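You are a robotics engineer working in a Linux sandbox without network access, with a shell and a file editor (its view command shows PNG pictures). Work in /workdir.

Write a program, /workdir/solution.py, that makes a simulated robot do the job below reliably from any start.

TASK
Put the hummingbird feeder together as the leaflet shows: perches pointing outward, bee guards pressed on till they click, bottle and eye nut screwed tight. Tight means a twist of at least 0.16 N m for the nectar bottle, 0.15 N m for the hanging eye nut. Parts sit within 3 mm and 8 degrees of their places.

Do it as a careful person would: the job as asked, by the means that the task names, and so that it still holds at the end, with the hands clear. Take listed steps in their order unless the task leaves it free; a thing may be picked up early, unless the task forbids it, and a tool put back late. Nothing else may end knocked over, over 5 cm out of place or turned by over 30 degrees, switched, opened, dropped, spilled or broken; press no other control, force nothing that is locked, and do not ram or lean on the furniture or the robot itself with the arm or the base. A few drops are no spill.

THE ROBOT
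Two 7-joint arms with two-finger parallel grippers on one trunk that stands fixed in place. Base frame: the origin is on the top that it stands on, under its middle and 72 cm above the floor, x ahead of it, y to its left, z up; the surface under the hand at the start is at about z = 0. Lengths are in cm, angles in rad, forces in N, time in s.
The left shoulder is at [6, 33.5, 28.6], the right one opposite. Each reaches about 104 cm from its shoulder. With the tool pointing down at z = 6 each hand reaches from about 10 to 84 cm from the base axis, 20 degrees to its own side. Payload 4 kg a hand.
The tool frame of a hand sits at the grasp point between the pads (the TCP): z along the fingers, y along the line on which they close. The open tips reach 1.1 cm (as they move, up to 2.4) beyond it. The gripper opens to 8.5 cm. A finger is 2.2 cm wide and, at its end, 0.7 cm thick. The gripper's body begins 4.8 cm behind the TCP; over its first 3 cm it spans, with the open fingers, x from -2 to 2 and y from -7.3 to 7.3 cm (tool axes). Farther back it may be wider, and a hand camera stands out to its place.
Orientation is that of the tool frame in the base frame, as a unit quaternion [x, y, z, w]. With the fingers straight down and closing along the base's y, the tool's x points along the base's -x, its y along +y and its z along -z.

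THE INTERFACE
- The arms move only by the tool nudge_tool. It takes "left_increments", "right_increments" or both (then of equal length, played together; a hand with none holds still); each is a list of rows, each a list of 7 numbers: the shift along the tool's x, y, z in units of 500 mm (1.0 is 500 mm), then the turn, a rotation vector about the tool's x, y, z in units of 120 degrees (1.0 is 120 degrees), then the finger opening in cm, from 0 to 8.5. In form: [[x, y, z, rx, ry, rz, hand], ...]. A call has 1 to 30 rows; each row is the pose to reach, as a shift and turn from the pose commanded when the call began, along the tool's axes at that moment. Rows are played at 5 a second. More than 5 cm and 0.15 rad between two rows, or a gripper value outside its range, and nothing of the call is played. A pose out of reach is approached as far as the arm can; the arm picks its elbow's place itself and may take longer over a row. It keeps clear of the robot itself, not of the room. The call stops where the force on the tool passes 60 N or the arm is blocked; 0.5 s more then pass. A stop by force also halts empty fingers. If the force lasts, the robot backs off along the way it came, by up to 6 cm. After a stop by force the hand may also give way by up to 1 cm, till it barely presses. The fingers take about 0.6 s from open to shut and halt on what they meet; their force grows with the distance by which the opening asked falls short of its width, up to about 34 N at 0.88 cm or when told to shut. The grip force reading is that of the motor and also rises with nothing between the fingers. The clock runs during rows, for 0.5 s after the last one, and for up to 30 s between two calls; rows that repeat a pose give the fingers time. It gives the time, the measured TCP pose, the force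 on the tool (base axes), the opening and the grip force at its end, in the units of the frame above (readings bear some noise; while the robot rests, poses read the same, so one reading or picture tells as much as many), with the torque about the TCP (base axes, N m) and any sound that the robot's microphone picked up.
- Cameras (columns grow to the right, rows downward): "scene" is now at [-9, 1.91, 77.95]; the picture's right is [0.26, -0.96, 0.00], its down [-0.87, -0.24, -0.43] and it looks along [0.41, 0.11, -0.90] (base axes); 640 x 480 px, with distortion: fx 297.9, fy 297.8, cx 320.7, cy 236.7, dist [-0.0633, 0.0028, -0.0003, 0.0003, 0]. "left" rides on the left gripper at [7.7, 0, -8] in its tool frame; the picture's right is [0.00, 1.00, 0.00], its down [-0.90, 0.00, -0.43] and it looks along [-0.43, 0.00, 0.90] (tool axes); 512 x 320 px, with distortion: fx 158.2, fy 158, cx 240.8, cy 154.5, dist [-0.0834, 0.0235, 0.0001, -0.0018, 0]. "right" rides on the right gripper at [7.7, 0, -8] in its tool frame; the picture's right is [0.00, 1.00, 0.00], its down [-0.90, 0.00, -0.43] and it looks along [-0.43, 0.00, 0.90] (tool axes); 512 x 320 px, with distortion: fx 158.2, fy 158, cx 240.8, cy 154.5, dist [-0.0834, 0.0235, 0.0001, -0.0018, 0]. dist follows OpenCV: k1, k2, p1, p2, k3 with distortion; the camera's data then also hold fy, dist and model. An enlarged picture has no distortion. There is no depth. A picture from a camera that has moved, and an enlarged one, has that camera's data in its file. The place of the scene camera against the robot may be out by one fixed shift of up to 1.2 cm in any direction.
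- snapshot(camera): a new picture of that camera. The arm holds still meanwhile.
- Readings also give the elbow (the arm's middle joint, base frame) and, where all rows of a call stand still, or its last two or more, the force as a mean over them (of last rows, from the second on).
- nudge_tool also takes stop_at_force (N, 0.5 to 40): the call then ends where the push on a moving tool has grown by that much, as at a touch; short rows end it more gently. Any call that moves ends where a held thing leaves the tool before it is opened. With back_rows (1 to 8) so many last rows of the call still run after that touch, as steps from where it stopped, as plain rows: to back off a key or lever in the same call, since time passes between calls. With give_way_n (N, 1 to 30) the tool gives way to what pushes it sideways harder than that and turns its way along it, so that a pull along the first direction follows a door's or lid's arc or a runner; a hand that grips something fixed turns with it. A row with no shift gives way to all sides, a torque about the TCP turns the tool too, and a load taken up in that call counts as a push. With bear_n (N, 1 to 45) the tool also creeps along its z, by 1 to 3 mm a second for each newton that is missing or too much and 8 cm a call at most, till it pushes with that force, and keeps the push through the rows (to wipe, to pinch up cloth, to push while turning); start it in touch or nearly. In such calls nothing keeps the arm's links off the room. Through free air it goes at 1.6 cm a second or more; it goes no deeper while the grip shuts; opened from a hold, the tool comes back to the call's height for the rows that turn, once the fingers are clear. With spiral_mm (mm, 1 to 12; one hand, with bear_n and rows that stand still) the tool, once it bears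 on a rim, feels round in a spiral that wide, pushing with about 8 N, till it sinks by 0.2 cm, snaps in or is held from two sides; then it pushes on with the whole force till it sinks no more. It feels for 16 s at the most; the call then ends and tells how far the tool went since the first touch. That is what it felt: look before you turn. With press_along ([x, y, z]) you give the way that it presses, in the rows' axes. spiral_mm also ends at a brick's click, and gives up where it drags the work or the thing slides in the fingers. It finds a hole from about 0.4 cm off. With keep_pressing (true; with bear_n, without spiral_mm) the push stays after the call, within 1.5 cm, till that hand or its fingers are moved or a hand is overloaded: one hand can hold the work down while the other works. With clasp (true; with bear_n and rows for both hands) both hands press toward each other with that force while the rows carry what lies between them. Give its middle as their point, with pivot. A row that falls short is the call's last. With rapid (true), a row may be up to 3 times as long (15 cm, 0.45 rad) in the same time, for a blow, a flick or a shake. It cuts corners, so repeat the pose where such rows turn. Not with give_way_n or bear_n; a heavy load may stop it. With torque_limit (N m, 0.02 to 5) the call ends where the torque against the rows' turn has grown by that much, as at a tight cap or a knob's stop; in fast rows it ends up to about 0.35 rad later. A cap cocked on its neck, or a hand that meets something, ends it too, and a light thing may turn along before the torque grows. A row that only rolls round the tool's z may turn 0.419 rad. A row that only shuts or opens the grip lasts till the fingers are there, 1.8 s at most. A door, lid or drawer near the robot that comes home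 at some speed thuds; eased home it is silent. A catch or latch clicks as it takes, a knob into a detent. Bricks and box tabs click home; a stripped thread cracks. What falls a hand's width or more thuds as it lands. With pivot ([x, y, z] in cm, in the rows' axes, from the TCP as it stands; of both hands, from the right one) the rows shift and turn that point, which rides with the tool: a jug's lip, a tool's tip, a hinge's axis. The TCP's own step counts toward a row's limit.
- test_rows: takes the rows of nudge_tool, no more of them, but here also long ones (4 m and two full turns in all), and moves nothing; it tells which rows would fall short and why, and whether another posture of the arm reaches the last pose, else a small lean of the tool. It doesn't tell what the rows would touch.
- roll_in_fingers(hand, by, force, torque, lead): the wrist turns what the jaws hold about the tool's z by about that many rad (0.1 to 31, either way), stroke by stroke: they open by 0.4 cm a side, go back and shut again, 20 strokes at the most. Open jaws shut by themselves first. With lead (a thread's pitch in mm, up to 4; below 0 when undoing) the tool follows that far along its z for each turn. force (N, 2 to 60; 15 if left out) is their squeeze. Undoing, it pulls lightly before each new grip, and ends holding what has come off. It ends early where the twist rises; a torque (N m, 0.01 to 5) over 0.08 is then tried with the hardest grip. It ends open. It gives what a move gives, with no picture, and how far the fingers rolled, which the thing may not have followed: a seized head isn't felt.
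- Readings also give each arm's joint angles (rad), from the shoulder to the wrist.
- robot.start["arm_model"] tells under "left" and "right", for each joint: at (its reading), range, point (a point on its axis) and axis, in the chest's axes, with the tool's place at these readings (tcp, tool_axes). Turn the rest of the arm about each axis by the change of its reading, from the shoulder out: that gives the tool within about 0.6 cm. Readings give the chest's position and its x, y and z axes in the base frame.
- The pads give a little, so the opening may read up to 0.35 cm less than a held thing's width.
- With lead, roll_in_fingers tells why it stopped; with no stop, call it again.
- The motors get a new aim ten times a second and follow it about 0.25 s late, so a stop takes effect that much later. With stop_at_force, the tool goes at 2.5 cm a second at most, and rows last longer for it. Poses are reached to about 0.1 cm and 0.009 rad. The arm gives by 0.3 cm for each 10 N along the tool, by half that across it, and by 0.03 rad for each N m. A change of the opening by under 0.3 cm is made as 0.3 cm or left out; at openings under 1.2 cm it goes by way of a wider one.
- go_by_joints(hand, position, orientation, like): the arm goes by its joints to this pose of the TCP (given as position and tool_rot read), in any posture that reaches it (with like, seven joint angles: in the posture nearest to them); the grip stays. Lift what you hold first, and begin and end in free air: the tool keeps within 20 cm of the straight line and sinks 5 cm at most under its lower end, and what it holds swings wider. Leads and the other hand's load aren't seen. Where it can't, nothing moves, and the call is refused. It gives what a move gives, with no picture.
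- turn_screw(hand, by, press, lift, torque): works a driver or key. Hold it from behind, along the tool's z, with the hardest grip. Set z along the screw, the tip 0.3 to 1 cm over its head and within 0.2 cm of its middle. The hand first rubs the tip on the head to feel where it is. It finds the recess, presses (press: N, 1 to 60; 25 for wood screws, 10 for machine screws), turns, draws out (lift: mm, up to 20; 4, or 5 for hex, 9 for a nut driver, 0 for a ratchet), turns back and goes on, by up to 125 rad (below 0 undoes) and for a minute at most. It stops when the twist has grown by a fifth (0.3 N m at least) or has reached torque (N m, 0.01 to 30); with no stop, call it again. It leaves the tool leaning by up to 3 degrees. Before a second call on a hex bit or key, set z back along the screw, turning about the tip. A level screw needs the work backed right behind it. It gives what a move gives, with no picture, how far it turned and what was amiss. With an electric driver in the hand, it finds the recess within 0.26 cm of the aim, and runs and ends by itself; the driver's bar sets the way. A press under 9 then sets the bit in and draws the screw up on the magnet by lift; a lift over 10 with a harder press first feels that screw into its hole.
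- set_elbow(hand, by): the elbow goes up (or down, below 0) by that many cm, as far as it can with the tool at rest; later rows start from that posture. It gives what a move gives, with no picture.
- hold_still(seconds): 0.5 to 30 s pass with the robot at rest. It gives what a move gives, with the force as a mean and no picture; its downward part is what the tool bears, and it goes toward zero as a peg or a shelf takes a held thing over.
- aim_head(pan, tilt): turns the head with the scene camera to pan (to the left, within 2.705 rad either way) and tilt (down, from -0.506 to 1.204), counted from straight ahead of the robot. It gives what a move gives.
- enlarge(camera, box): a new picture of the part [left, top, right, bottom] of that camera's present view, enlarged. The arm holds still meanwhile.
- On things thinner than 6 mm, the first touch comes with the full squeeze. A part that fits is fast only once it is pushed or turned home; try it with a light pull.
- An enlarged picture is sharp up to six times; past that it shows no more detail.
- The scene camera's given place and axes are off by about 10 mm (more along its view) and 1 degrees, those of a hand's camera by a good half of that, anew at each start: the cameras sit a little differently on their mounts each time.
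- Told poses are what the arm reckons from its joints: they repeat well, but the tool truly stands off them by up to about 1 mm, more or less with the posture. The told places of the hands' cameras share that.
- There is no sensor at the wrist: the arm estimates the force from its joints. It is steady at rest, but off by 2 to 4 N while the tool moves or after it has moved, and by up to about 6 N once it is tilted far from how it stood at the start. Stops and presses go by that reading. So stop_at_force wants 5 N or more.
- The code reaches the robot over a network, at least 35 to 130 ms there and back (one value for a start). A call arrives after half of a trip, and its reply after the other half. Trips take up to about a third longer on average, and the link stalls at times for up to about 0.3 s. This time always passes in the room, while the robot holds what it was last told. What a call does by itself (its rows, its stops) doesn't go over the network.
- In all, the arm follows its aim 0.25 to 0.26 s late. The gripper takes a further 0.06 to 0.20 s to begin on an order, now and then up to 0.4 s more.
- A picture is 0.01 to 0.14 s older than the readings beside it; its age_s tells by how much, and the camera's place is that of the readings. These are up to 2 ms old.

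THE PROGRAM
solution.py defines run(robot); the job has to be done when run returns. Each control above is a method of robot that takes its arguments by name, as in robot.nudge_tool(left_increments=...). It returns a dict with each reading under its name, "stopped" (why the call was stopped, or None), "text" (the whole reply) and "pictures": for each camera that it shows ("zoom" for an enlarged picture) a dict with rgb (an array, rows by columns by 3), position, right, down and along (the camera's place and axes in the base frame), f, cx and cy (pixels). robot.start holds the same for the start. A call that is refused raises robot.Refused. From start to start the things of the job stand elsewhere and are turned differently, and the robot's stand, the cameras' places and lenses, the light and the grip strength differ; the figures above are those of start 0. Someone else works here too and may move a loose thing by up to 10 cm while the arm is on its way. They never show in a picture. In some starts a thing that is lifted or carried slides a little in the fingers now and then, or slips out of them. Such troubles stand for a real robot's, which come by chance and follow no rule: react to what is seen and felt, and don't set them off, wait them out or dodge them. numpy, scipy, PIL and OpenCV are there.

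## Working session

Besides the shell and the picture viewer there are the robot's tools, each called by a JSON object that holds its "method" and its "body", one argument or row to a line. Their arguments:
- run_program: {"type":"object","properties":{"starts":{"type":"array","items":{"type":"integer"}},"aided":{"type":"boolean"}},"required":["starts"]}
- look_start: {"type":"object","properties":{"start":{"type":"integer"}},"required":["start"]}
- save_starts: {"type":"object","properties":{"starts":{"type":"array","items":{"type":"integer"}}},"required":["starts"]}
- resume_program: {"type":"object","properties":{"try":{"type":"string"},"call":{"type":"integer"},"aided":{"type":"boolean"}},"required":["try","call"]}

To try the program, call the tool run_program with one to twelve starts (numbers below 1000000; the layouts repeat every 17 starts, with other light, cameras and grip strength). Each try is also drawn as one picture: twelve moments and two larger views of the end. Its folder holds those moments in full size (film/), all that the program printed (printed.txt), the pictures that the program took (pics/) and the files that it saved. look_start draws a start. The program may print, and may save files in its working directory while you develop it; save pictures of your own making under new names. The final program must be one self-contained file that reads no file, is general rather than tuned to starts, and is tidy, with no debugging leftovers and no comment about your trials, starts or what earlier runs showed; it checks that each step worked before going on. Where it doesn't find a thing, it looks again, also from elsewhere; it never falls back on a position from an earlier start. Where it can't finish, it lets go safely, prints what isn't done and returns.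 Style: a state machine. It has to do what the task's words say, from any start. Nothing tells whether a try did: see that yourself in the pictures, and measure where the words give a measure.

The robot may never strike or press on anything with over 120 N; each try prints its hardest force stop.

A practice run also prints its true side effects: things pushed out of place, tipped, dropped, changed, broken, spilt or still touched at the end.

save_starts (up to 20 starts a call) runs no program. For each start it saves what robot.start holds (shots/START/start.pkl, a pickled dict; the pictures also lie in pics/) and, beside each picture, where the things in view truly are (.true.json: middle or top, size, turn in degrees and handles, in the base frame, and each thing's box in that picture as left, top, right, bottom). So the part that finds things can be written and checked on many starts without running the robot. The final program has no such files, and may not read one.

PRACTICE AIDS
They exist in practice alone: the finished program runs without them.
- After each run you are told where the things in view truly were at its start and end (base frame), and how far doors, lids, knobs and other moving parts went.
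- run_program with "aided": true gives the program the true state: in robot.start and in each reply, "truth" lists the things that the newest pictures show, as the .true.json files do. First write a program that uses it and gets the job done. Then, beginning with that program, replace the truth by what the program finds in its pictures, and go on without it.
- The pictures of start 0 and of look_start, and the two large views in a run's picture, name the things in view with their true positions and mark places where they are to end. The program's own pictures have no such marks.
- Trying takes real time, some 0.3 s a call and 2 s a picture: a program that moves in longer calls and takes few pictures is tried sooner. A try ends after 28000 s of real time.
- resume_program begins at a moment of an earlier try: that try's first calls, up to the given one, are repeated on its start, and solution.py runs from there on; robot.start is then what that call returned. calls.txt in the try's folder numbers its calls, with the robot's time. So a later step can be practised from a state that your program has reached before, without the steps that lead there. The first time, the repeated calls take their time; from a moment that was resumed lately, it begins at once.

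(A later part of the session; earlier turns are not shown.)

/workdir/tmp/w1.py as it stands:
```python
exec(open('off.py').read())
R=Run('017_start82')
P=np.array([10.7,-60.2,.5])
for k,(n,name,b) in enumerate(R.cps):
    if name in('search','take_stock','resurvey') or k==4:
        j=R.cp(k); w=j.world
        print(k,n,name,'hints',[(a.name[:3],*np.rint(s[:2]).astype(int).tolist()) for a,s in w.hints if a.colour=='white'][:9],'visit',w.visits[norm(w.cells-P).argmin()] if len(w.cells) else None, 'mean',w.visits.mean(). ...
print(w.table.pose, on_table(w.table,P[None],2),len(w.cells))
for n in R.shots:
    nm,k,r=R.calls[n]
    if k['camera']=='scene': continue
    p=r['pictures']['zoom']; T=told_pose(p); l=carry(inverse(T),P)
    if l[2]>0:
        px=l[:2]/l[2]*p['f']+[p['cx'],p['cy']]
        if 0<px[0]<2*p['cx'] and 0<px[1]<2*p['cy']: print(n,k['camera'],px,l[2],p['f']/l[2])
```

```bash
cd /workdir && export OMP_NUM_THREADS=1 && python tmp/w1.py | cut -c1-230 | tail -50; grep -n "def stain" -A32 src/e_vision.py; grep -n "^def hues" -A14 src/e_vision.py
```

```text
64 251 search hints [('flo', 27, -66), ('flo', 18, 36), ('flo', 17, 8), ('flo', 35, 32), ('flo', 51, 5)] visit 0.0 mean 0.73 428
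66 254 search hints [('flo', 27, -66), ('flo', 18, 36), ('flo', 17, 8), ('flo', 35, 32)] visit 0.0 mean 0.74 418
72 267 search hints [('flo', 27, -66), ('flo', 17, 8), ('flo', 19, 34), ('flo', 36, 32), ('flo', 18, 37)] visit 0.0 mean 0.84 381
74 272 search hints [('flo', 27, -66), ('flo', 17, 8), ('flo', 36, 32), ('flo', 26, 28), ('flo', 19, 35)] visit 0.0 mean 0.86 378
76 275 search hints [('flo', 27, -66), ('flo', 17, 8), ('flo', 37, 31), ('flo', 17, 36)] visit 0.0 mean 0.88 377
78 278 search hints [('flo', 27, -66), ('flo', 37, 31), ('flo', 17, 36), ('flo', 26, 18), ('flo', 26, 14), ('flo', 26, 11), ('flo', 17, 9), ('flo', 26, 21)] visit 0.0 mean 0.9 364
80 281 search hints [('flo', 27, -66), ('flo', 37, 31), ('flo', 17, 36), ('flo', 36, 32)] visit 0.0 mean 0.92 364
82 286 search hints [('flo', 37, 31), ('flo', 17, 36), ('flo', 36, 32), ('flo', 27, -66)] visit 0.0 mean 0.94 352
84 289 search hints [('flo', 37, 31), ('flo', 17, 36), ('flo', 36, 32), ('flo', 26, -66)] visit 0.0 mean 0.97 347
86 294 search hints [('flo', 17, 36), ('flo', 26, -66), ('flo', 18, 36), ('flo', 36, 32)] visit 0.0 mean 1.0 347
88 297 search hints [('flo', 17, 36), ('flo', 26, -66), ('flo', 18, 36), ('flo', 36, 33)] visit 0.0 mean 1.03 345
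90 302 resurvey hints [('flo', 26, -66), ('flo', 36, 33), ('flo', 19, 34)] visit 0.0 mean 1.05 344
92 314 search hints [('flo', 26, -66), ('flo', 36, 33), ('flo', 18, 36), ('flo', 17, 9), ('flo', 15, -38), ('flo', 51, 5), ('flo', 16, -35), ('flo', 16, 39), ('flo', 46, 5)] visit 0.0 mean 1.05 344
94 318 search hints [('flo', 26, -66), ('flo', 36, 33), ('flo', 18, 36), ('flo', 17, 9), ('flo', 51, 5), ('flo', 16, 39), ('flo', 46, 5), ('flo', 32, -31)] visit 0.0 mean 1.06 342
96 323 search hints [('flo', 26, -66), ('flo', 36, 33), ('flo', 18, 36), ('flo', 17, 9), ('flo', 51, 5), ('flo', 16, 39), ('flo', 46, 5)] visit 0.0 mean 1.09 340
98 326 search hints [('flo', 26, -66), ('flo', 36, 33), ('flo', 18, 36), ('flo', 17, 9), ('flo', 16, 39), ('flo', 47, 4)] visit 0.0 mean 1.12 335
100 331 search hints [('flo', 26, -66), ('flo', 36, 33), ('flo', 17, 9), ('flo', 47, 4), ('flo', 18, 36)] visit 0.0 mean 1.14 331
102 334 search hints [('flo', 26, -66), ('flo', 36, 33), ('flo', 47, 4), ('flo', 18, 36), ('flo', 24, -1), ('flo', -4, 5), ('flo', 18, 7), ('flo', 3, -6)] visit 0.0 mean 1.17 322
104 337 search hints [('flo', 26, -66), ('flo', 36, 33), ('flo', 47, 4), ('flo', 18, 36), ('flo', 24, -1), ('flo', -4, 5), ('flo', 18, 7)] visit 0.0 mean 1.19 318
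106 340 search hints [('flo', 26, -66), ('flo', 36, 33), ('flo', 47, 4), ('flo', 18, 36), ('flo', 24, -1), ('flo', 18, 7), ('flo', 6, -1)] visit 0.0 mean 1.2 314
108 343 search hints [('flo', 26, -66), ('flo', 36, 33), ('flo', 47, 4), ('flo', 18, 36), ('flo', 24, -1), ('flo', 18, 7)] visit 0.0 mean 1.23 314
110 347 search hints [('flo', 26, -66), ('flo', 36, 33), ('flo', 47, 4), ('flo', 18, 36), ('flo', 17, 8), ('flo', 33, 1), ('flo', 13, 8)] visit 0.0 mean 1.24 314
112 350 search hints [('flo', 26, -66), ('flo', 36, 33), ('flo', 47, 4), ('flo', 18, 36), ('flo', 17, 8), ('flo', 13, 8), ('flo', 37, -9)] visit 0.0 mean 1.27 314
114 354 resurvey hints [('flo', 26, -66), ('flo', 36, 33), ('flo', 47, 4), ('flo', 18, 36), ('flo', 17, 8), ('flo', 13, 8), ('flo', 22, -6), ('flo', 26, -3)] visit 0.0 mean 1.29 306
116 365 search hints [('flo', 26, -66), ('flo', 36, 33), ('flo', 17, 8), ('flo', 35, 31), ('flo', 18, 7), ('flo', 51, 5), ('flo', 18, 36)] visit 0.0 mean 1.29 306
118 369 search hints [('flo', 26, -66), ('flo', 36, 33), ('flo', 17, 8), ('flo', 35, 31), ('flo', 18, 7), ('flo', 51, 5), ('flo', 18, 36), ('flo', 19, 33)] visit 0.0 mean 1.31 304
122 378 search hints [('flo', 26, -66), ('flo', 36, 33), ('flo', 17, 8), ('flo', 18, 7), ('flo', 51, 5), ('flo', 18, 36), ('flo', 19, 33), ('flo', 78, -2), ('flo', 58, -19)] visit 0.0 mean 1.39 294
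124 381 search hints [('flo', 26, -66), ('flo', 36, 33), ('flo', 17, 8), ('flo', 18, 7), ('flo', 51, 5), ('flo', 18, 36), ('flo', 19, 33), ('flo', 58, -19), ('flo', 48, 2)] visit 0.0 mean 1.39 294
132 398 search hints [('flo', 26, -66), ('flo', 36, 33), ('flo', 17, 8), ('flo', 18, 7), ('flo', 51, 5), ('flo', 18, 36), ('flo', 19, 33), ('flo', 58, -19), ('flo', 48, 2)] visit 0.0 mean 1.42 276
134 401 search hints [('flo', 26, -66), ('flo', 36, 33), ('flo', 17, 8), ('flo', 18, 7), ('flo', 18, 36), ('flo', 19, 33), ('flo', 58, -19), ('flo', 36, 32), ('flo', 78, -10)] visit 0.0 mean 1.46 275
136 405 search hints [('flo', 26, -66), ('flo', 36, 33), ('flo', 17, 8), ('flo', 18, 7), ('flo', 18, 36), ('flo', 19, 33), ('flo', 58, -19), ('flo', 36, 32), ('flo', 78, -10)] visit 0.0 mean 1.48 274
138 409 search hints [('flo', 26, -66), ('flo', 36, 33), ('flo', 17, 8), ('flo', 18, 7), ('flo', 18, 36), ('flo', 19, 33), ('flo', 58, -19), ('flo', 36, 32), ('flo', 78, -10)] visit 0.0 mean 1.5 274
140 413 search hints [('flo', 26, -66), ('flo', 36, 33), ('flo', 17, 8), ('flo', 18, 7), ('flo', 18, 36), ('flo', 19, 33), ('flo', 36, 32), ('flo', 78, -10), ('flo', 78, 0)] visit 0.0 mean 1.53 254
142 418 search hints [('flo', 26, -66), ('flo', 36, 33), ('flo', 17, 8), ('flo', 18, 7), ('flo', 18, 36), ('flo', 19, 33), ('flo', 36, 32), ('flo', 78, -10), ('flo', 78, 0)] visit 0.0 mean 1.55 254
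[[ -0.     1.     0.    36.44]
 [ -1.    -0.    -0.   -13.12]
 [ -0.    -0.     1.    -0.01]
 [  0.     0.     0.     1.  ]] [ True] 609
21 left [154.33 404.69] 52.58776628556899 5.246467372311872
33 right [436.84 384.22] 48.08001337173296 5.738351149507087
111 right [256.21 458.68] 46.50128886614645 7.528823577508997
137 right [425.36 480.21] 49.96293714213623 6.991182263890927
150 right [365.31 318.74] 40.46218166728677 4.626542422732216
159 right [369.99 367.04] 40.929402153436364 4.940213864888413
171 right [469.08 421.45] 38.399604096767185 10.221459549710412
174 right [321.84 335.43] 32.4541633422699 10.787521967759758
175 right [439.7  606.04] 32.46227083271943 28.103394389787198
286 right [187.02 349.77] 32.70795163586507 11.990967956854353
318 left [ 45.1  333.15] 54.83837004538152 12.268781866478234
334 right [407.38 422.22] 75.5062155451565 5.194274367590901
167:    def stain(self, colour):
168-        """How surely each pixel has a colour."""
169-        if colour not in self.made:
170-            red, yellow, light = hues(self.rgb)
171-            red, yellow = red - self.cast[0], yellow - self.cast[1]
172-            scale = self.scale(self.on_level(self.size / 2, 0))
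173-            pad = np.ones((int(np.clip(0.9 * scale, 3, 60)),) * 2, np.uint8)
174-            if colour == "red":
175-                stain = ramp(red, 0.07, 0.18) * ramp(yellow - 0.2 * red, 0.15, 0.05)
176-            elif colour == "green":
177-                stain = ramp(red, -0.1, -0.3) * ramp(yellow, 0.0, 0.12)
178-                on_red = cv2.dilate(self.stain("red") * ramp(red, 0.5, 0.7), pad, iterations=2)
179-                stain = np.maximum(stain, on_red * cv2.dilate(stain, pad, iterations=3) * ramp(yellow, 0.12, 0.25))
180-            elif colour == "gold":
181-                stain = ramp(yellow - red, 0.15, 0.4) * ramp(yellow, 0.35, 0.55) * ramp(red, -0.12, -0.02)
182-                pale = cv2.dilate(stain, pad) * ramp(yellow - red, 0.08, 0.2) * ramp(red, -0.12, -0.02) * ramp(light, 4.7, 4.9)
183-                glare = cv2.morphologyEx(stain, cv2.MORPH_CLOSE, pad) * ramp(light, 5.3, 5.4)
184-                stain = np.max([stain, pale, glare], axis=0)
185-            elif colour == "wood":
186-                stain = ramp(yellow, 0.1, 0.2) * ramp(red, 0.0, 0.06) * ramp(yellow - 0.3 * red, 0.0, 0.1)
187-            else:
188-                size = int(np.clip(2.4 * scale, 5, 250))
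189-                lift = cv2.morphologyEx(light, cv2.MORPH_TOPHAT, np.ones((size, size), np.uint8))
190-                stain = ramp(lift, 0.1, 0.22) * ramp(np.hypot(red, yellow), 0.3, 0.2)
191-            self.made[colour] = (stain * ramp(light, 2.7, 3.0)).astype(np.float32)
192-        return self.made[colour]
193-
194-    def silhouette(self, solids, rim=0):
195-        """The pixels that the (solid, pose) pairs cover, widened by `rim` pixels."""
196-        mask = np.zeros(self.size[::-1], np.uint8)
197-        for solid, pose in solids:
198-            local = self.local(carry(pose, solid.points))
199-            faces = solid.faces[solid.facing(carry(inverse(pose), self.pose[:3, 3]))]
68:def hues(rgb):
69-    """Redness, yellowness and lightness, all on a logarithmic scale."""
70-    red, green, blue = np.moveaxis(np.log(rgb + 8), -1, 0)
71-    return red - green, green - blue, (red + green + blue) / 3
72-
73-
74-class View:
75-    """An enlarged picture, which has no distortion, and the parts of the robot that hide things in it."""
76-
77-    def __init__(self, picture, eye, screens=(), balls=None):
78-        self.eye, self.told, self.screens = eye, told_pose(picture), list(screens)
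79-        self.focal, self.centre = picture["f"], np.array([picture["cx"], picture["cy"]])
80-        self.rgb = cv2.GaussianBlur(np.asarray(picture["rgb"], np.float32), (0, 0), 0.8)
81-        self.size, self.made, self.focus = np.array(self.rgb.shape[1::-1]), {}, (np.zeros(3), np.inf)
82-        red, yellow, light = hues(self.rgb[::4, ::4])
```

```bash
cd /workdir && cat src/i_plan.py | head -c 29000
```

```text
# ---------------------------------------------------------------- planning

LIFT, SWEEP, MARGIN = 6.0, 6.0, 2.0
GAPS = (0.3, 0.55, 0.9)
JOINT_WEIGHTS = np.array([1, 1, 1, 1, 1, 1, 0.35])


class Grasps:
    """Ways to hold a part, from records of a tool pose in its frame, a quality, a width, exactness and a family."""

    def __init__(self, records):
        self.tools, self.quality, self.widths, self.exact, self.families = map(np.array, zip(*records))
        slant = angle(carry(self.tools, [(7.7, 0, -8)])[:, 0], Z)
        self.blindness = np.maximum(np.abs(slant - 32 * DEG) - 15 * DEG, 0)
        marks = np.array([[(x, y * (width / 2 + 1.05), tip_reach(width)) for x in (-1.1, 1.1) for y in (-1, 1)]
                          + [(0, 0, -11.6), (-4, 0, -10.8), (8.4, 0, -9.6)] for width in self.widths])
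        self.marks = np.float32(marks @ np.swapaxes(self.tools[:, :3, :3], 1, 2) + self.tools[:, None, :3, 3])

    def screen(self, chain, poses, floor, index):
        """For part poses and grasps: whether the arm may reach with the hand above a floor, and the tool's lean."""
        tools = self.tools[index]
        heights = np.float32(poses[:, 2, :3]) @ self.marks[index].reshape(-1, 3).T
        heights = (heights.reshape(len(poses), len(index), 7) - np.float32([0, 0, 0, 0, 4.6, 2.2, 2.5])).min(axis=2)
        reached = chain.within_reach(carry(poses, tools[:, :3, 3] - chain.hand * tools[:, :3, 2]))
        lean = np.arccos(np.clip(-poses[:, 2, :3] @ tools[:, :3, 2].T, -1, 1))
        return reached & (heights + poses[:, 2, 3:] > floor + 0.16), lean


def clear_of(kind, tools, width):
    """Which tool poses, given in a part's frame, leave the opened hand clear of it."""
    balls = moved_balls(tools, hand_balls(round(width + 2 * GAPS[0], 1))).reshape(-1, 4)
    room = Thing(kind, np.eye(4)).distance(balls[:, :3], balls[:, 3] + 0.2) - balls[:, 3]
    return room.reshape(len(tools), -1).min(axis=1) > 0.1


@functools.lru_cache(None)
def proper_grasps(kind):
    """The grasps in which the pads cover the places of one of a kind's grips."""
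    sides, depths = (values.reshape(-1, 1) for values in np.meshgrid(
        np.arange(-0.9, 1.0, 0.3), (-0.1, 0.15, 0.3, 0.45, 0.6, 0.8, 1.1, 1.5, 2.0)))
    records = []
    for family, (grip, roll) in enumerate(itertools.product(kind.grips, np.arange(36) * 10 * DEG)):
        across = unit(cross(grip.axis, Z if abs(grip.axis[2]) < 0.99 else X))
        centre = frame(np.column_stack([across, grip.axis, cross(across, grip.axis)]), grip.places.mean(axis=0))
        centre, tip = centre @ turn(Y * roll), tip_reach(grip.width)
        tools = centre @ np.array([shift(side, 0, depth - tip) for side, depth in np.hstack([sides, depths])])
        places, cloud = carry(inverse(centre), grip.places), carry(inverse(centre), kind.solid.cloud)
        inside = np.minimum(1.1 - np.abs(places[:, 0] - sides), depths - places[:, 2])
        quality = (0.8 * ramp(inside, -0.1, 0.25) + 0.2 * ramp(inside, 0.25, 0.9)).mean(axis=1)
        wider = cloud[np.abs(cloud[:, 1]) > grip.width / 2 + 0.12]
        astray = ((np.abs(wider[:, 0] - sides) < 1.2) & (np.abs(wider[:, 2] - depths + 1.9) < 2)).any(axis=1)
        records += [(tools[k], quality[k], grip.width, grip.exact, family)
                    for k in np.flatnonzero(clear_of(kind, tools, grip.width) & ~astray & (quality > 0.3))]
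    return Grasps(records)


def rough_grasps(part):
    """The grasps that close level on whatever of a part, as it lies, comes between the pads."""
    cloud, records = part.cloud, []
    tips = thinned(cloud, part.solid.radius / 3) * (1, 1, 0) + Z * (max(cloud[:, 2].min(), 0) + 0.17)
    attitudes = itertools.product(np.arange(24) * PI / 12, np.arange(-72, 73, 12) * DEG)
    for family, (azimuth, lean) in enumerate(attitudes):
        for tip, back in itertools.product(thinned(tips, part.solid.radius / 3), (0, 0.4)):
            tool = shift(tip + Z * 1.1 * abs(np.sin(lean))) @ pointing(azimuth, lean) @ shift(0, 0, -back)
            x, y, z = carry(inverse(tool), cloud).T
            margin = np.minimum(1.1 - np.abs(x), -z)[(np.abs(x) < 1.2) & (np.abs(z + 1.9) < 2)]
            y = y[(np.abs(x) < 1.2) & (np.abs(z + 1.9) < 2)]
            if len(y) and 0.4 < np.ptp(y) < OPEN - 2:
                width = round(np.ptp(y), 1)
                grip = min(margin[y < y.min() + 0.1].max(), margin[y > y.max() - 0.1].max())
                tool = inverse(part.pose) @ tool @ shift(0, y.min() + width / 2, -tip_reach(width))
                if grip > 0.1 and clear_of(part.kind, tool[None], width)[0]:
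                    records.append((tool, min(grip / 0.6, 1.0), width, False, family))
    return Grasps(records)


class Goal:
    """Poses, any of which would do for a part; with `step`, they are seats on the feeder."""

    def __init__(self, poses, step=None, costs=0.0):
        self.poses, self.step, self.costs = np.array(poses), step, costs + np.zeros(len(poses))
        self.floor = self.poses[0, 2, 3] if step else 0.0
        self.lean = step.lean if step else PI / 2

    def way_up(self, tool, kind):
        """The corners of the way from the tool's pose at the goal to where it hovers before."""
        if not self.step:
            return [shift(Z * LIFT) @ tool]
        above = shift(Z * (self.step.entry + 3)) @ tool
        return [above, shift(1.5 * Z - unit(tool[:3, 0] * (1, 1, 0)) * min(kind.girth + 1, 8)) @ above]


class Visit:
    """A call of the hand at a tool pose, with its postures backed off empty and raised with the part."""

    def __init__(self, tool, opening, backed, raised):
        self.tool, self.opening, self.backed, self.raised = tool, opening, backed, raised


class Plan:
    """How an arm takes a part to a goal. In a rough grasp the part may turn as the fingers shut."""

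    def __init__(self, arm, grasp, width, goal, pick, place, rough=False):
        self.arm, self.grasp, self.width, self.rough = arm, grasp, width, rough
        self.goal, self.pick, self.place = goal, pick, place
        self.end = place.tool @ inverse(grasp)


def effort(chain, q, reference):
    """The cost of postures: the way there, and how awkward they are."""
    way, wrist = np.abs(q - reference) * JOINT_WEIGHTS, q[..., 5]
    return (way.max(axis=-1) + way.mean(axis=-1) + np.abs(q[..., 2]) + 0.3 * np.abs(q[..., 4])
            + 1.0 * (wrist * reference[5] < 0) + 1.2 * (wrist < 0) + 3 * np.maximum(0.3 - np.abs(wrist), 0)
            + 4 * np.maximum(0.3 - chain.slack(q), 0))


def legs(a, b):
    """The corners of a joint move, in which the wrist passes through straight while the other joints rest."""
    if a[5] * b[5] >= 0:
        return [a, b]
    straight = a + (b - a) * a[5] / (a[5] - b[5])
    return [a, *(np.r_[straight[:5], np.clip(end[5], -0.3, 0.3), straight[6]] for end in (a, b)), b]


class Pilot:
    """Plans the arms' motions among the things, and moves them through free air."""

    def __init__(self, body, world):
        self.body, self.world, self.random = body, world, np.random.default_rng(0)
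        self.misses = 0

    def room(self, arm, q, opening, load=(), skip=(), limit=0.5, other=None, floor=1.0):
        """The clearance of an arm's postures; `load` holds balls in the tool frame."""
        tools, points, _ = arm.chain.forward(q)
        hand = moved_balls(tools, np.vstack([hand_balls(round(opening, 1)), *load]))
        links, mate = link_balls(points), arm.other.balls(arm.other.home if other is None else other)
        upper = links[:, :7]
        folded = norm(hand[:, :, None, :3] - upper[:, None, :, :3]) - hand[:, :, None, 3] - upper[:, None, :, 3]
        lower = np.hstack([hand, links[:, 7:]])
        sheets = [(sheet.distance(links[..., :3], 10 + limit) - links[..., 3]).min(axis=1) - 2.5
                  for sheet in self.world.of(LEAFLET)]
        return np.min([self.world.clearance(lower, np.vstack([self.body.trunk, mate]), skip, limit, floor),
                       self.world.clearance(upper, np.vstack([MAST, arm.other.column, mate]), skip, limit),
                       folded.min(axis=(1, 2)), *sheets], axis=0)

    def choose_homes(self):
        """Turns the arms' parking postures away from the wall as far as needed."""
        for arm in self.body.arms:
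            homes = PARK + np.outer((0, 0.15, -0.15, 0.3, -0.3, 0.45, -0.45), np.eye(7)[0])
            rooms = [self.room(arm, home + np.outer(np.arange(-2, 4), np.eye(7)[6]), OPEN, limit=MARGIN).min() for home in homes]
            arm.home = homes[np.argmax(rooms)]

    def escapes(self, arm, q):
        """A posture, and some others above and behind it."""
        tool, result = arm.chain.forward(q)[0], [q]
        for height, back in ((7, 0), (0, 12), (14, 5), (30, 0)):
            path, able = arm.chain.follow(q, between(tool, shift(Z * height) @ tool @ shift(0, 0, -back), 3.5))
            result.append(path[-1] if able else q - np.eye(7)[1] * (height + back / 3) / 70)
        return result

    def detours(self, arm, start, goal):
        """Postures by way of which the arm might get round obstacles, and what each costs extra."""
        folded = [PARK, (0, -0.5, 0, 1.9, 0, 1.5, 0), (0, -0.75, 0, 2.2, 0, 1.1, 0), (0, -0.8, 0, 1.5, 0, 1.5, 0)]
        scatter = np.random.default_rng(self.misses).normal(0, 0.4, (24, 7))
        stances = np.vstack([folded, (start + goal) / 4 + PARK / 2 + scatter])
        q = np.repeat(stances, 3, axis=0)
        along = np.clip(np.linspace(start, goal, 3), arm.chain.low + 0.15, arm.chain.high - 0.15)
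        q[:, [0, 6]] = np.tile(along[:, [0, 6]], (len(stances), 1))
        able = (arm.chain.slack(q) > 0.1) & (np.abs(q[:, 5]) > 0.3)
        return q[able], (np.arange(len(q)) >= 3 * len(folded))[able] * 1.5

    def route(self, arm, start, goal, opening, load=(), skip=(), other=None):
        """A short list of postures that leads to a goal by straight and free joint moves, if there is any."""
        def room(q):
            return self.room(arm, q, opening, load, skip, MARGIN + 0.1, other, floor=0.28)

        def free(q):
            away = cdist(arm.chain.forward(q)[0][:, :3, 3], tips)
            need = (np.maximum(tight, 0) - 0.25 + 0.13 * np.maximum(away - 4, 0)
                    + np.minimum(tight + 0.5 * np.maximum(away - 2, 0), 0))
            return room(q) >= np.minimum(need.min(axis=1), MARGIN)

        @functools.lru_cache(None)
        def passable(first, second):
            corners = legs(nodes[first], nodes[second])
            q = np.vstack([np.linspace(a, b, int(np.abs(b - a).max() / 0.025) + 2) for a, b in zip(corners, corners[1:])])
            return free(q[::8]).all() and free(q).all()

        ends = np.array([start, goal])
        tight, tips = room(ends), arm.chain.forward(ends)[0][:, :3, 3]
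        far, extra = self.detours(arm, start, goal)
        able = free(far)
        nodes = np.vstack([*self.escapes(arm, start), *self.escapes(arm, goal), far[able]])
        extra = np.r_[np.zeros(10), extra[able]] + bool(load) * arm.chain.forward(nodes)[0][:, 2, 3] / 60
        costs = 0.3 + (np.abs(nodes[:, None] - nodes) * JOINT_WEIGHTS).max(axis=-1) + (nodes[:, None, 5] * nodes[:, 5] < 0) + extra
        for _ in range(250):
            chain, before = [5], dijkstra(costs, indices=0, return_predecessors=True)[1]
            while chain[0] > 0:
                chain.insert(0, before[chain[0]])
            if chain[0] < 0:
                break
            blocked = next((pair for pair in zip(chain, chain[1:]) if not passable(*pair)), None)
            if not blocked:
                return [start] + [q for a, b in zip(chain, chain[1:]) for q in legs(nodes[a], nodes[b])[1:]]
            costs[blocked] = costs[blocked[::-1]] = np.inf
        return None

    def pieces(self, arm, a, b):
        """Splits a joint move until the tool keeps near the straight line of each piece."""
        tips = arm.chain.forward(np.linspace(a, b, 9))[0][:, :3, 3]
        if norm(tips - np.linspace(tips[0], tips[-1], 9)).max() < 13 and tips[:, 2].min() > tips[[0, -1], 2].min() - 3:
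            return [b]
        return self.pieces(arm, a, (a + b) / 2) + self.pieces(arm, (a + b) / 2, b)

    def travel(self, arm, goal):
        """Takes an arm to a posture; tells whether there was a way."""
        for _ in range(3):
            route = self.route(arm, arm.q, goal, arm.width, arm.cargo, other=arm.other.q)
            if route is None:
                break
            for q in [q for a, b in zip(route, route[1:]) for q in self.pieces(arm, a, b)]:
                stopped = np.abs(arm.q - q).max() > 0.005 and arm.swing_to(q)["stopped"]
                if stopped or arm.lost_load:
                    raise Trouble(f"the {arm.name} arm was stopped on its way: {stopped}")
                if not arm.is_at(q):
                    break
            else:
                return True
        return np.less(gap(arm.pose, arm.chain.forward(goal)[0]), (0.6, 0.05)).all()

    def reach(self, arm, goal):
        """Takes an arm to a posture, by way of its parking place if need be."""
        if not (self.travel(arm, goal) or self.travel(arm, arm.parking(goal)) and self.travel(arm, goal)):
            self.misses += 1
            raise Trouble(f"the {arm.name} arm finds no way to its goal")

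    def park(self, arm):
        if not arm.parked:
            self.reach(arm, arm.parking(arm.q))

    def go(self, arm, goal):
        self.park(arm.other)
        self.reach(arm, goal)

    def face(self, arm, point, earlier=(), besides=()):
        """Takes a hand's camera to a good view of a point, unlike the earlier camera poses; tells if it did."""
        self.park(arm.other)
        sight = np.array([-np.sin(12 * DEG), 0, np.cos(12 * DEG)])
        choices = list(itertools.product((24, 31, 40, 52), np.arange(12) * PI / 6, np.array([-62, -48, -35, -12, 10, 30]) * DEG))
        tools = np.array([shift(point) @ pointing(azimuth, lean) @ shift(-distance * sight - arm.mount[:3, 3])
                          for distance, azimuth, lean in choices])
        distance, _, lean = np.transpose(choices)
        cameras = tools @ arm.mount
        cost = (distance - 24) / 8 + np.abs(np.abs(lean + 12 * DEG) - 23 * DEG) * 2
        for camera in earlier:
            cost += 2 * np.exp(-(angle(cameras[:, :3, 0], camera[:3, 0]) / 1.2) ** 2)
            cost += 2 * np.exp(-(angle(cameras[:, :3, 3] - point, camera[:3, 3] - point) / 0.4) ** 2)
        line = point + unit(cameras[:, None, :3, 3] - point) * np.r_[2.5:10:1.0, 10:24:2.0][:, None]
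        cost += 3 * (self.world.clearance(as_balls(line, 0.5), self.body.trunk, besides) < 0)
        for spot in point + 0.9 * np.array([X, -X, Y, -Y]):
            cost += 2 * hidden(shift(spot), cameras[:, :3, 3] - spot, shapes(self.world.all_but(*besides)))
        index, q = arm.chain.postures(tools, (0.0, 0.6, -0.6))
        order = np.argsort(cost[index] + 0.6 * effort(arm.chain, q, arm.q))
        free = (k for batch in np.array_split(order, len(order) // 20 + 1) if len(batch)
                for k in batch[self.room(arm, q[batch], arm.width, arm.cargo, limit=3) > 2.5])
        return any(self.travel(arm, q[k]) for k in itertools.islice(free, 6))

    def leeway(self, arm, q, axis, opening, skip):
        """How far the tool can turn from a posture about an upright axis: counter-clockwise and clockwise."""
        tool, spans = arm.chain.forward(q)[0], []
        for way in (Z, -Z):
            path = arm.chain.follow(q, [turn_about(way * a, axis) @ tool for a in np.arange(1, 36) * 0.15])[0]
            free = (self.room(arm, path, opening, skip=skip) > -0.05) & (arm.chain.slack(path) > 0.03) & (np.abs(path[:, 6]) < 2.75)
            spans.append(0.15 * np.cumprod(free).sum())
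        return spans

    def stand_over(self, arms, tools, opening, skip, rise, turning=0.0):
        """Takes a hand to a height over one of the tool poses, with room for turning; returns the arm and that pose."""
        for arm in arms:
            index, q = arm.chain.postures(tools, (0.0, 0.45, -0.45))
            raised, able = arm.chain.follow(q, [shift(Z * rise * share) @ np.array(tools)[index] for share in (0.3, 0.6, 1)])
            for k in np.argsort(effort(arm.chain, q, arm.q) + 0.5 * bool(turning) * arm.chain.sense[6] * q[:, 6])[:12]:
                if (able[k] and self.room(arm, np.vstack([q[k], raised[:, k]]), opening, skip=skip).min() > -0.05
                        and (not turning or sum(self.leeway(arm, q[k], tools[0][:3, 3], opening, skip)) > turning)):
                    arm.grip(opening)
                    self.go(arm, raised[-1, k])
                    return arm, tools[index[k]]
        raise Trouble("no hand can stand over the feeder")

    def widest_gaps(self, tools, widths, skip):
        """For each tool pose the widest free gap between pad and part, or 0 if there is none."""
        gaps, index = np.zeros(len(tools)), np.arange(len(tools))
        for gap in GAPS:
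            if len(index):
                balls = np.array([moved_balls(tools[k], hand_balls(round(widths[k] + 2 * gap, 1))) for k in index])
                index = index[self.world.clearance(balls, self.body.trunk, skip, 0.1) > 0]
                gaps[index] = gap
        return gaps

    def visit(self, arm, tool, width, gap, load, way_up, skip, reference):
        """The best visit to a tool pose, if there is any."""
        chain, opening = arm.chain, max(width + 2 * gap, 1.3)
        q = chain.postures([tool])[1]
        if not len(q):
            return None
        backed, able = chain.follow(q, between(tool, tool @ shift(0, 0, -BACK), 1.25))
        raised, fit_to = chain.follow(q, [pose for a, b in zip([tool, *way_up], way_up) for pose in between(a, b, 1.25)])
        for k in np.argsort(effort(chain, q, reference)):
            if (able[k] and fit_to[k] and self.room(arm, np.vstack([q[k], backed[:, k]]), opening, skip=skip).min() > -0.05
                    and self.room(arm, raised[:, k], width, skip=skip).min() > -0.05
                    and self.room(arm, raised[-3:, k], width, [load], skip).min() > 0):
                return Visit(tool, opening, backed[-1, k], raised[-1, k])
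        return None

    def placing(self, arm, kind, grasp, width, goal, skip, reference):
        """The best visit that takes a part in a given grasp to a goal, if there is any."""
        tools = goal.poses @ grasp
        lean = angle(tools[:, :3, 2], -Z)
        able = (lean < goal.lean) & arm.chain.within_reach(tools[:, :3, 3] - arm.chain.hand * tools[:, :3, 2])
        able &= moved_balls(tools, finger_balls(width))[..., 2].min(axis=1) > goal.floor + 0.45
        cost = 0.6 * lean ** 3 + goal.costs + 0.03 * angle(tools[:, :3, 0], arm.chain.forward(reference)[0][:3, 0])
        tools = tools[able][np.argsort(cost[able])[:32]]
        gaps, load = self.widest_gaps(tools, np.full(len(tools), width), skip), moved_balls(inverse(grasp), kind.balls)
        visits = (self.visit(arm, tools[k], width, gaps[k], load, goal.way_up(tools[k], kind), skip, reference)
                  for k in np.flatnonzero(gaps)[:5])
        return next(filter(None, visits), None)

    def transfer(self, arm, part, goal, skip=(), rough=None):
        """A plan for an arm to take a part to a goal with one proper grasp, or one of some rough ones, if there is any."""
        kind, start, skip = part.kind, part.pose, (part, *skip)
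        rolls = not rough and kind.period < FIFTH and abs(start[2, 2]) < 0.95
        grasps, spin = rough or proper_grasps(kind), turn(Z * np.arctan2(start[2, 1], start[2, 0]) * rolls)
        index = np.flatnonzero(grasps.exact | (goal.step is None))
        able, lean = grasps.screen(arm.chain, (start @ spin)[None], max(part.cloud[:, 2].min(), -0.05), index)
        index = index[able[0]]
        score = grasps.quality[index] + 0.1 * grasps.exact[index] - 0.1 * lean[able] - 0.4 * lean[able] ** 3
        score -= grasps.blindness[index] * bool(goal.step)
        able, lean = grasps.screen(arm.chain, goal.poses @ spin, goal.floor, index)
        picks = start @ spin @ grasps.tools[index]
        score += np.where(able & (lean < goal.lean), -0.1 * lean - 0.6 * lean ** 3 - goal.costs[:, None], -np.inf).max(axis=0)
        score -= 0.02 * angle(picks[:, :3, 0], arm.pose[:3, 0])
        widths, families, failures = grasps.widths[index], grasps.families[index], collections.Counter()
        score += self.random.uniform(0, min(0.02 + 0.12 * part.failures, 0.6), grasps.families.max() + 1)[families]
        order = np.argsort(-score)[:min(np.isfinite(score).sum(), 3000)]
        for batch in np.array_split(order, len(order) // 150 + 1):
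            gaps = self.widest_gaps(picks[batch], widths[batch], skip)
            for k, gap in sorted(zip(batch, gaps), key=lambda pair: -score[pair[0]] - 0.3 * pair[1]):
                if not gap or failures[families[k]] >= 10 or len(failures) > 40 or failures["route"] > 5:
                    continue
                grasp = spin @ grasps.tools[index[k]]
                load = moved_balls(inverse(grasp), kind.balls)
                pick = self.visit(arm, picks[k], widths[k], gap, load, [shift(Z * LIFT) @ picks[k]], skip, arm.q)
                place = pick and self.placing(arm, kind, grasp, widths[k], goal, skip, pick.raised)
                if (place and self.route(arm, arm.parking(pick.backed), pick.backed, pick.opening, skip=skip[1:])
                        and self.route(arm, pick.raised, place.raised, widths[k], [load], skip)):
                    return Plan(arm, grasp, widths[k], goal, pick, place, bool(rough))
                failures[families[k]] += 10 if place else 2 if pick else 5
                failures["route"] += bool(place)
        return None

    def in_the_way(self, plan, part):
        """The loose things that a plan would touch."""
        balls = np.vstack([moved_balls(visit.tool @ shift(0, 0, -back), hand_balls(round(visit.opening, 1)))
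                           for visit in (plan.pick, plan.place) for back in (0, BACK)]
                          + [moved_balls(plan.end, part.kind.balls)])
        return [thing for thing in self.world.loose if thing is not part
                and (thing.distance(balls[:, :3], balls[:, 3] + 1) - balls[:, 3]).min() < thing.doubt]

    def sweep_costs(self, part):
        """For directions to push a part in: what it would run into, and how cramped it would lie then."""
        world, points = self.world, thinned(part.cloud, part.solid.radius / 6) + 0.25 * Z
        others = neighbours(world.all_but(part), part.middle, SWEEP + 4)
        for azimuth in np.arange(16) * PI / 8:
            moves = np.outer(np.arange(0.5, SWEEP + 0.1, 0.5), turn(Z * azimuth)[:3, 0])
            path, end = (moves[:, None] + points).reshape(-1, 3), part.middle + moves[-1]
            if on_table(world.table, end, 6):
                jam = sum(np.mean(other.distance(path, 0.3) < 0.15) for other in others)
                room = world.clearance(as_balls(end[None, None], 0), self.body.trunk, [part], 6, floor=99)[0]
                yield azimuth, 12 * jam - 0.06 * room

    def sweeps(self, part):
        """Strokes that would push a part into the open, the best first: the tool's pose and the direction."""
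        cloud, hand, strokes = part.cloud - part.middle, hand_balls(0), []
        bottom, top = cloud[:, 2].min(), cloud[:, 2].max()
        attitudes = list(itertools.product(np.arange(8) * PI / 4, np.array([0, -25, 25]) * DEG))
        for (azimuth, cost), (spin, lean) in itertools.product(self.sweep_costs(part), attitudes):
            way, attitude = turn(Z * azimuth)[:3, 0], pointing(azimuth + spin, lean)
            balls = moved_balls(attitude, hand)
            lows, fronts = balls[:, 2] - balls[:, 3], balls[:, :3] @ way + balls[:, 3]
            for share in np.arange(0.15, 0.8, 0.1):
                rise = bottom + share * (top - bottom) - lows.min()
                back = fronts[lows + rise < top].max() - (cloud @ way).min() + 0.15
                strokes.append((cost + share + 0.4 * abs(lean) + 0.3 * abs(wrap(spin - PI / 2, PI)), shift(part.middle + rise * Z - back * way) @ attitude, way))
        strokes.sort(key=lambda stroke: stroke[0])
        for _, tool, way in strokes[:len(strokes) // 2]:
            poses = np.array([shift(way * length) @ tool for length in np.arange(0, SWEEP + 0.1, 0.5)])
            if all(self.world.clearance(moved_balls(some, hand), self.body.trunk, [part], 0.1).min() > -0.03
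                   for some in (poses[:1], poses[1:])):
                yield tool, way

    def clear_spots(self, arm, part, count=2):
        """Places on the table with room all round, where this arm and, if possible, the other one can work."""
        spots = grid((35, 0), 66, 3)
        spots = spots[on_table(self.world.table, spots, 10) & (norm(spots - self.world.basin.middle) > 19 + part.solid.radius)]
        balls = np.column_stack([spots[:, :2], np.full(len(spots), 13.0), np.zeros(len(spots))])
        room = np.min([ball_room(balls, self.body.trunk, 20) - 5]
                      + [thing.distance(spots, 20.0) - 6 * (thing.kind is LEAFLET) for thing in self.world.all_but(part)]
                      + [norm(spots - spot) + 1 for _, spot in self.world.hints], axis=0) - part.solid.radius
        strain = [np.maximum(np.abs(norm(spots[:, :2] - one.chain.shoulder[:2]) - 50) - 10, 0) for one in (arm, arm.other)]
        cost = (0.3 * strain[0] + 0.1 * strain[1] + 0.03 * norm(spots - self.world.basin.middle)
                + 0.5 * np.maximum(10 - room, 0) + 50 * (room < 2.5) + self.random.uniform(0, 0.5, len(spots)))
        chosen = []
        for _ in range(count):
            chosen.append(spots[cost.argmin()])
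            cost[norm(spots - chosen[-1]) < 9] = np.inf
        return chosen

    def resting_places(self, arm, part):
        """Goals that lay a part in a clear spot: in its handiest rest, tipped from that more and more, or as it is.

        Turning it over brings the hand's camera underneath, so that it has to be let go a little higher.
        """
        kind, spots = part.kind, self.clear_spots(arm, part)
        over = [(kind.drops[-1], (2.7, 3.4))] if kind.drops and part.pose[2, 2] < -0.5 else []
        for lies, heights in (*((lies, (0, 0.7)) for lies in kind.drops), *over, ([kind.at_rest(part.pose)[0]], (0, 0.7))):
            lies = [kind.lowered(shift(-carry(lie, kind.solid.middle)) @ lie) for lie in lies]
            poses = [shift(spot) @ turn(Z * yaw) @ lie for spot in spots for yaw in np.arange(8) * PI / 4 for lie in lies]
            yield Goal([shift(Z * height) @ pose for height in heights for pose in poses], costs=np.repeat([0, 0.35], len(poses)))

    def set_aside(self, arms, part, skip=(), rough=False):
        """A plan that lays a part in a clear spot: the handiest way up that can be had, or as it is if it is hard to grip."""
        ranks = list(zip(*(self.resting_places(arm, part) for arm in arms)))
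        if rough or self.world.is_aboard(part):
            ranks = ranks[-1:]
        grasps = rough and rough_grasps(part)
        tries = [(arm, goal) for rank in ranks for arm, goal in zip(arms, rank)]
        return next(filter(None, (self.transfer(arm, part, goal, skip, grasps) for arm, goal in tries)), None)
```

```bash
cd /workdir && cat tmp/devtail.py | head -120; cat tmp/w6.py; grep -n "7.7" src/*.py; cat src/b_solids.py | sed -n 60,109p
```

```text
# ================================================================ DEV HARNESS
import time, pickle, io, sys, traceback, base64, zlib
np.set_printoptions(precision=2,suppress=True,linewidth=200)
KINDS={k.name:k for k in (*BY_SIZE,BASIN,LEAFLET,TABLE)}
class Pk(pickle.Pickler):
    def persistent_id(s,o):
        if isinstance(o,Kind): return ('kind',o.name)
        if isinstance(o,Step): return ('step',o.kind.name)
        if isinstance(o,Solid):
            for k in KINDS.values():
                if k.solid is o: return ('solid',k.name)
        if isinstance(o,(Spy,View)): return ('none',0)
        if isinstance(o,type) and o.__name__ in ('Job','Body','Arm','World','Pilot','Thing','Eye','Chain','Plan','Goal','Visit'): return ('cls',o.__name__)
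class Up(pickle.Unpickler):
    def persistent_load(s,p):
        t,n=p
        return {'kind':lambda:KINDS[n],'solid':lambda:KINDS[n].solid,'step':lambda:[x for x in STEPS if x.kind.name==n][0],'none':lambda:None,'cls':lambda:globals()[n]}[t]()
def dumps(job):
    job.body.reading={k:v for k,v in job.body.reading.items() if k not in('pictures','arm_model','truth')}
    f=io.BytesIO(); Pk(f).dump(job); return f.getvalue()
def loads(b):
    j=Up(io.BytesIO(b)).load()
    for k,v in dict(doubted=None,inspected=False,turned=0.,idle=[]).items(): j.__dict__.setdefault(k,v)
    j.pilot.__dict__.setdefault('misses',0); j.world.trunk=j.body.trunk
    if not isinstance(j.doubted,set):
        for a in j.body.arms: a.home=PARK
        if j.world.table: j.pilot.choose_homes()
        j.doubted=set(); j.todo=[(st,int(np.argmin([norm((s-x)[:3,3]) for x in st.seats]))) for st,s in j.todo]
        if j.plan: j.plan.rough=False
    return j
class D: t0=time.time(); job=None; pending=[]; out=None; n=0; log=[]; cps=[]; draw=True
def say(*a):
    print(*[f'{x:.2f}' if isinstance(x,(float,np.floating)) else x for x in a],file=D.out); D.out.flush()
def overlay(view,things):
    im=view.rgb[:,:,::-1].clip(0,255).astype(np.uint8).copy()
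    for b in things:
        if view.local(b.middle)[2]<2 or not view.shows(view.project(b.middle),-b.solid.radius*view.scale(b.middle)): continue
        o=Outline(view,b,[c for c in things if c is not b],500)
        if not len(o.points): continue
        px=o.locate()[1]
        for (x,y),r in zip(np.rint(px).astype(int),o.rim): im[y,x]=(255,0,255) if r else (255,120,0)
        cv2.putText(im,f'{b.kind.name.split()[-1][:2]}{b.score*100:.0f}',tuple(np.clip(px.max(0),10,view.size-[35,3]).astype(int).tolist()),0,.38,(255,0,0),1)
    return im
def flush():
    while D.pending and D.draw:
        n,v=D.pending.pop(0); j=D.job
        try:
            im=overlay(v,j.world.all_but()+[a.load for a in j.body.arms if a.load]+([j.world.table] if j.world.table and not v.screens else []))
            cv2.putText(im,f'{n} {D.state}',(2,12),0,.4,(0,255,255),1); cv2.imwrite(f'v{n:04d}.jpg',im)
        except Exception as e: say('overlay',repr(e))
class Spy:
    def __init__(s,robot): s._r=robot; s.start=robot.start; s.Refused=robot.Refused
    def __getattr__(s,name):
        def f(**k):
            flush()
            try: r=getattr(s._r,name)(**k)
            except s.Refused as e:
                say('  REFUSED',name,str(e)[:300]); D.log.append((D.n,name,k,str(e))); raise
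            D.n+=1
            D.log.append((D.n,name,k,{a:({c:{x:y for x,y in p.items() if x!='rgb'} for c,p in b.items()} if a=='pictures' else b) for a,b in r.items() if a!='truth'}))
            extra={a:b for a,b in r.items() if not a.startswith(('left_','right_','left j','right j','chest','head','stopped in','hardest','stops so')) and a not in('time','text','pictures','stopped','truth')}
            if name!='enlarge' and (r['stopped'] or extra): say('  ',D.n,name,(r['stopped'] or '')[:110],str(extra)[:400] if extra else '')
            return r
        return f
def after(cls,name,fn):
    old=getattr(cls,name)
    def new(*a,**k):
        t=time.process_time(); r=old(*a,**k); fn(r,time.process_time()-t,*a,**k); return r
    setattr(cls,name,new)
def p6(T): return np.r_[T[:3,3],rotvec(T[:3,:3])/DEG]
def att(T): return f'{T[:3,3]} tilt {np.arccos(np.clip(T[2,2],-1,1))/DEG:.0f}'
after(Arm,'photograph',lambda r,t,*a:D.pending.append((D.n,r)))
after(Body,'overview',lambda r,t,*a:D.pending.append((D.n,r)))
after(Pilot,'transfer',lambda r,t,s,arm,part,goal,skip=(),rough=None:say('   transfer',arm.name,'seat' if goal.step else 'aside',len(skip),'ROUGH' if rough else '',t,
      r and f'lean {angle(r.pick.tool[:3,2],-Z)/DEG:.0f}>{angle(r.place.tool[:3,2],-Z)/DEG:.0f} w {r.width} open {r.pick.opening:.1f} {r.place.opening:.1f} to {att(r.end)}'))
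def wrapd(cls,name,get,label):
    old=getattr(cls,name)
    def new(*a,**k):
        A=get(*a).copy(); r=old(*a,**k); B=get(*a); say('  ',D.n,name,r,label(A,B,*a)); return r
    setattr(cls,name,new)
dl=lambda A,B:np.r_[B[:3,3]-A[:3,3],rotvec(B[:3,:3]@A[:3,:3].T)/DEG]
wrapd(World,'track',lambda s,v,t,*a:t.pose,lambda A,B,s,v,t,*a:f'{dl(A,B)} z {t.cloud[:,2].min():.2f} s {t.score:.2f}')
after(World,'refit_feeder',lambda r,t,*a:setattr(D,'rf',r[1:]))
wrapd(World,'track_feeder',lambda s,*a:s.basin.pose,lambda A,B,s,*a:f'{dl(A,B)} s {np.array(D.rf)}')
after(World,'refit_feeder',lambda r,t,s,v,o,reach,spread:spread is SLIDING and say('    local',carry(r[0],v.focus[0])-v.focus[0],r[1],r[2]))
def rd(arm,tag):
    say('    ',D.n,tag,'p',arm.pose[:3,3],'q7',arm.q[6],'F',arm.read('contact_force'),'T',np.array2string(arm.read('ft_torque'),precision=3),'w',arm.read('grip_width'))
def dz(arm):
    j=D.job
    if arm.load and j.plan.goal.step and D.state=='insert': return (arm.pose@arm.hold)[:3,3]-j.seat_near(j.plan.end)[:3,3]
_bear=Arm.bear
def bear(s,force,poses=(),**k):
    a=dz(s); r=_bear(s,force,poses,**k)
    if 'spiral_mm' in k: say('    spiral',a,'->',dz(s))
    return r
Arm.bear=bear
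_rel=Arm.release
def release(s,o):
    if dz(s) is not None: say('    release at',dz(s))
    _rel(s,o)
Arm.release=release
_fit=fit
def fit(things,*a,**k):
    _fit(things,*a,**k); D.lastfit=things[0]
after(Job,'is_seated',lambda r,t,s,arm,part:say('  ',D.n,'seated',r,dl(part.pose,part.kind.twin_near(D.lastfit.pose,part.pose)),'s',D.lastfit.score,'seen',D.lastfit.seen))
wrapd(Arm,'measure_load',lambda s,*a:s.hold,lambda A,B,s,*a:f'{dl(A,B)} s {s.load.score:.2f} w {s.read("grip_width")} y {carry(B,s.load.solid.middle)[1]:.2f}')
after(Job,'stroke',lambda r,t,s,arm,span:say('    ',D.n,f'stroke {r:.2f}/{span:.2f} turned {s.turned:.1f} z {s.part.pose[2,3]:.2f} tcp {arm.pose[:3,3]} q7 {arm.q[6]:.2f} idle {s.idle[-1]:.2f} w {arm.width}',s.fast))
after(Job,'measure_twist',lambda r,t,s,arm:say('    ',D.n,'twist',r))
after(Job,'gauge',lambda r,t,s,tool:say('    gauge',r[2,3]-tool[2,3]))
after(Job,'start_thread',lambda r,t,s,seat:say('    thread',r,s.turned,dz(s.plan.arm),[round(c[3][s.plan.arm.name+'_position'][2],2) for c in D.log[-5:]]))
wrapd(World,'find_feeder',lambda s,*a:s.basin.pose,lambda A,B,s,*a:f'{dl(A,B)}')
_re=refine_eye
def refine_eye(eye,*a):
    A=eye.fix.copy(); r=_re(eye,*a); say('   refine_eye',p6(A),'->',p6(eye.fix)); return r
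def state_line(j,name):
    flush(); D.state=name
    D.cps.append((D.n,name,dumps(j)))
    p=j.part
exec(open('off.py').read())
from mont import mont
ims=[]
for a in sys.argv[1:]:
    name,kind=a.split(':'); R=Run('017_start'+name)
    for k,(n0,nm,b) in enumerate(R.cps):
        if nm=='insert' and R.cp(k).part.kind.name.endswith(kind):
            j=R.cp(k+1); n=min(m for m in R.shots if m>n0); j0=R.cp(k); D.job=j0; j0.body.reading.update(R.reading(n)); v,arm=R.view(n,j0)
            arm.measure_load(v,j0.world.all_but())
            im=overlay(v,[arm.load]); w=float(arm.read('grip_width')); T=arm.pose
            for s in(-1,1):
                for y in (w/2,w/2+.56):
                    a_,b_=v.project(carry(T,[(1.1,s*y,tip_reach(w)-.33),(1.1,s*y,tip_reach(w)-3)])); cv2.line(im,tuple(np.rint(a_).astype(int).tolist()),tuple(np.rint(b_).astype(int).tolist()),(0,255,0),1)
            cv2.putText(im,f'{name} {n} {arm.name} y {carry(arm.hold,arm.load.solid.middle)[1]:.2f}',(2,12),0,.4,(0,255,255),1); ims.append(im); break
mont(ims,'tmp/a.png',2,1.7)
src/c_parts.py:113:    rib = skin(np.stack([(0.767 + out) * np.cos(arc), 0.083 * np.sin(around) + 0 * arc,
src/i_plan.py:15:        slant = angle(carry(self.tools, [(7.7, 0, -8)])[:, 0], Z)
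    cells = np.floor(points / spacing + 0.5).astype(np.int64) @ [1 << 40, 1 << 20, 1]
    return points[np.unique(cells, return_index=True)[1]]


def as_balls(points, radius):
    """Balls (x, y, z, radius) about points."""
    return np.concatenate([points, np.full_like(points[..., :1], radius)], -1)


class Solid:
    """A shape made of closed meshes, with the edges that a camera can see of it."""

    def __init__(self, *meshes, spacing=0.3):
        points, faces, count = [], [], 0
        for corners, triangles in meshes:
            _, first, merged = np.unique(corners.round(5) + 0.0, axis=0, return_index=True, return_inverse=True)
            points.append(corners[first])
            faces.append(merged.ravel()[triangles] + count)
            count += len(first)
        self.points, faces = np.vstack(points), np.vstack(faces)
        a, b, c = self.points[faces].transpose(1, 0, 2)
        normals = cross(b - a, c - a)
        real = norm(normals) > 1e-8
        self.faces, self.normals = faces[real], unit(normals[real])
        ends = np.sort(self.faces[:, [0, 1, 1, 2, 2, 0]].reshape(-1, 2), axis=1)
        order = np.lexsort(ends.T)
        twin = np.flatnonzero((ends[order[1:]] == ends[order[:-1]]).all(axis=1))
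        sides = np.column_stack([order[twin], order[twin + 1]]) // 3
        bend = angle(self.normals[sides[:, 0]], self.normals[sides[:, 1]])
        bent = bend > 1e-3
        self.edges, self.sides, self.sharp = ends[order[twin]][bent], sides[bent], bend[bent] > 40 * DEG
        self.low, self.high = self.points.min(axis=0), self.points.max(axis=0)
        self.middle = (self.low + self.high) / 2
        self.radius = norm(self.points - self.middle).max()
        self.cloud = self.surface(spacing)

    def surface(self, spacing):
        """Points spread evenly over the faces."""
        corners = self.points[self.faces]
        steps = np.ceil(2 * norm(corners - np.roll(corners, 1, axis=1)).max(axis=1) / spacing).astype(int)
        cloud = []
        for count in np.unique(steps):
            i, j = np.triu_indices(count + 1)
            cloud.append((np.column_stack([i, j - i, count - j]) / count @ corners[steps == count]).reshape(-1, 3))
        return thinned(np.vstack(cloud), spacing)

    def facing(self, eye):
        """Which faces are turned toward a point given in the solid's frame."""
        return np.sum((eye - self.points[self.faces[:, 0]]) * self.normals, axis=1) > 0
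```

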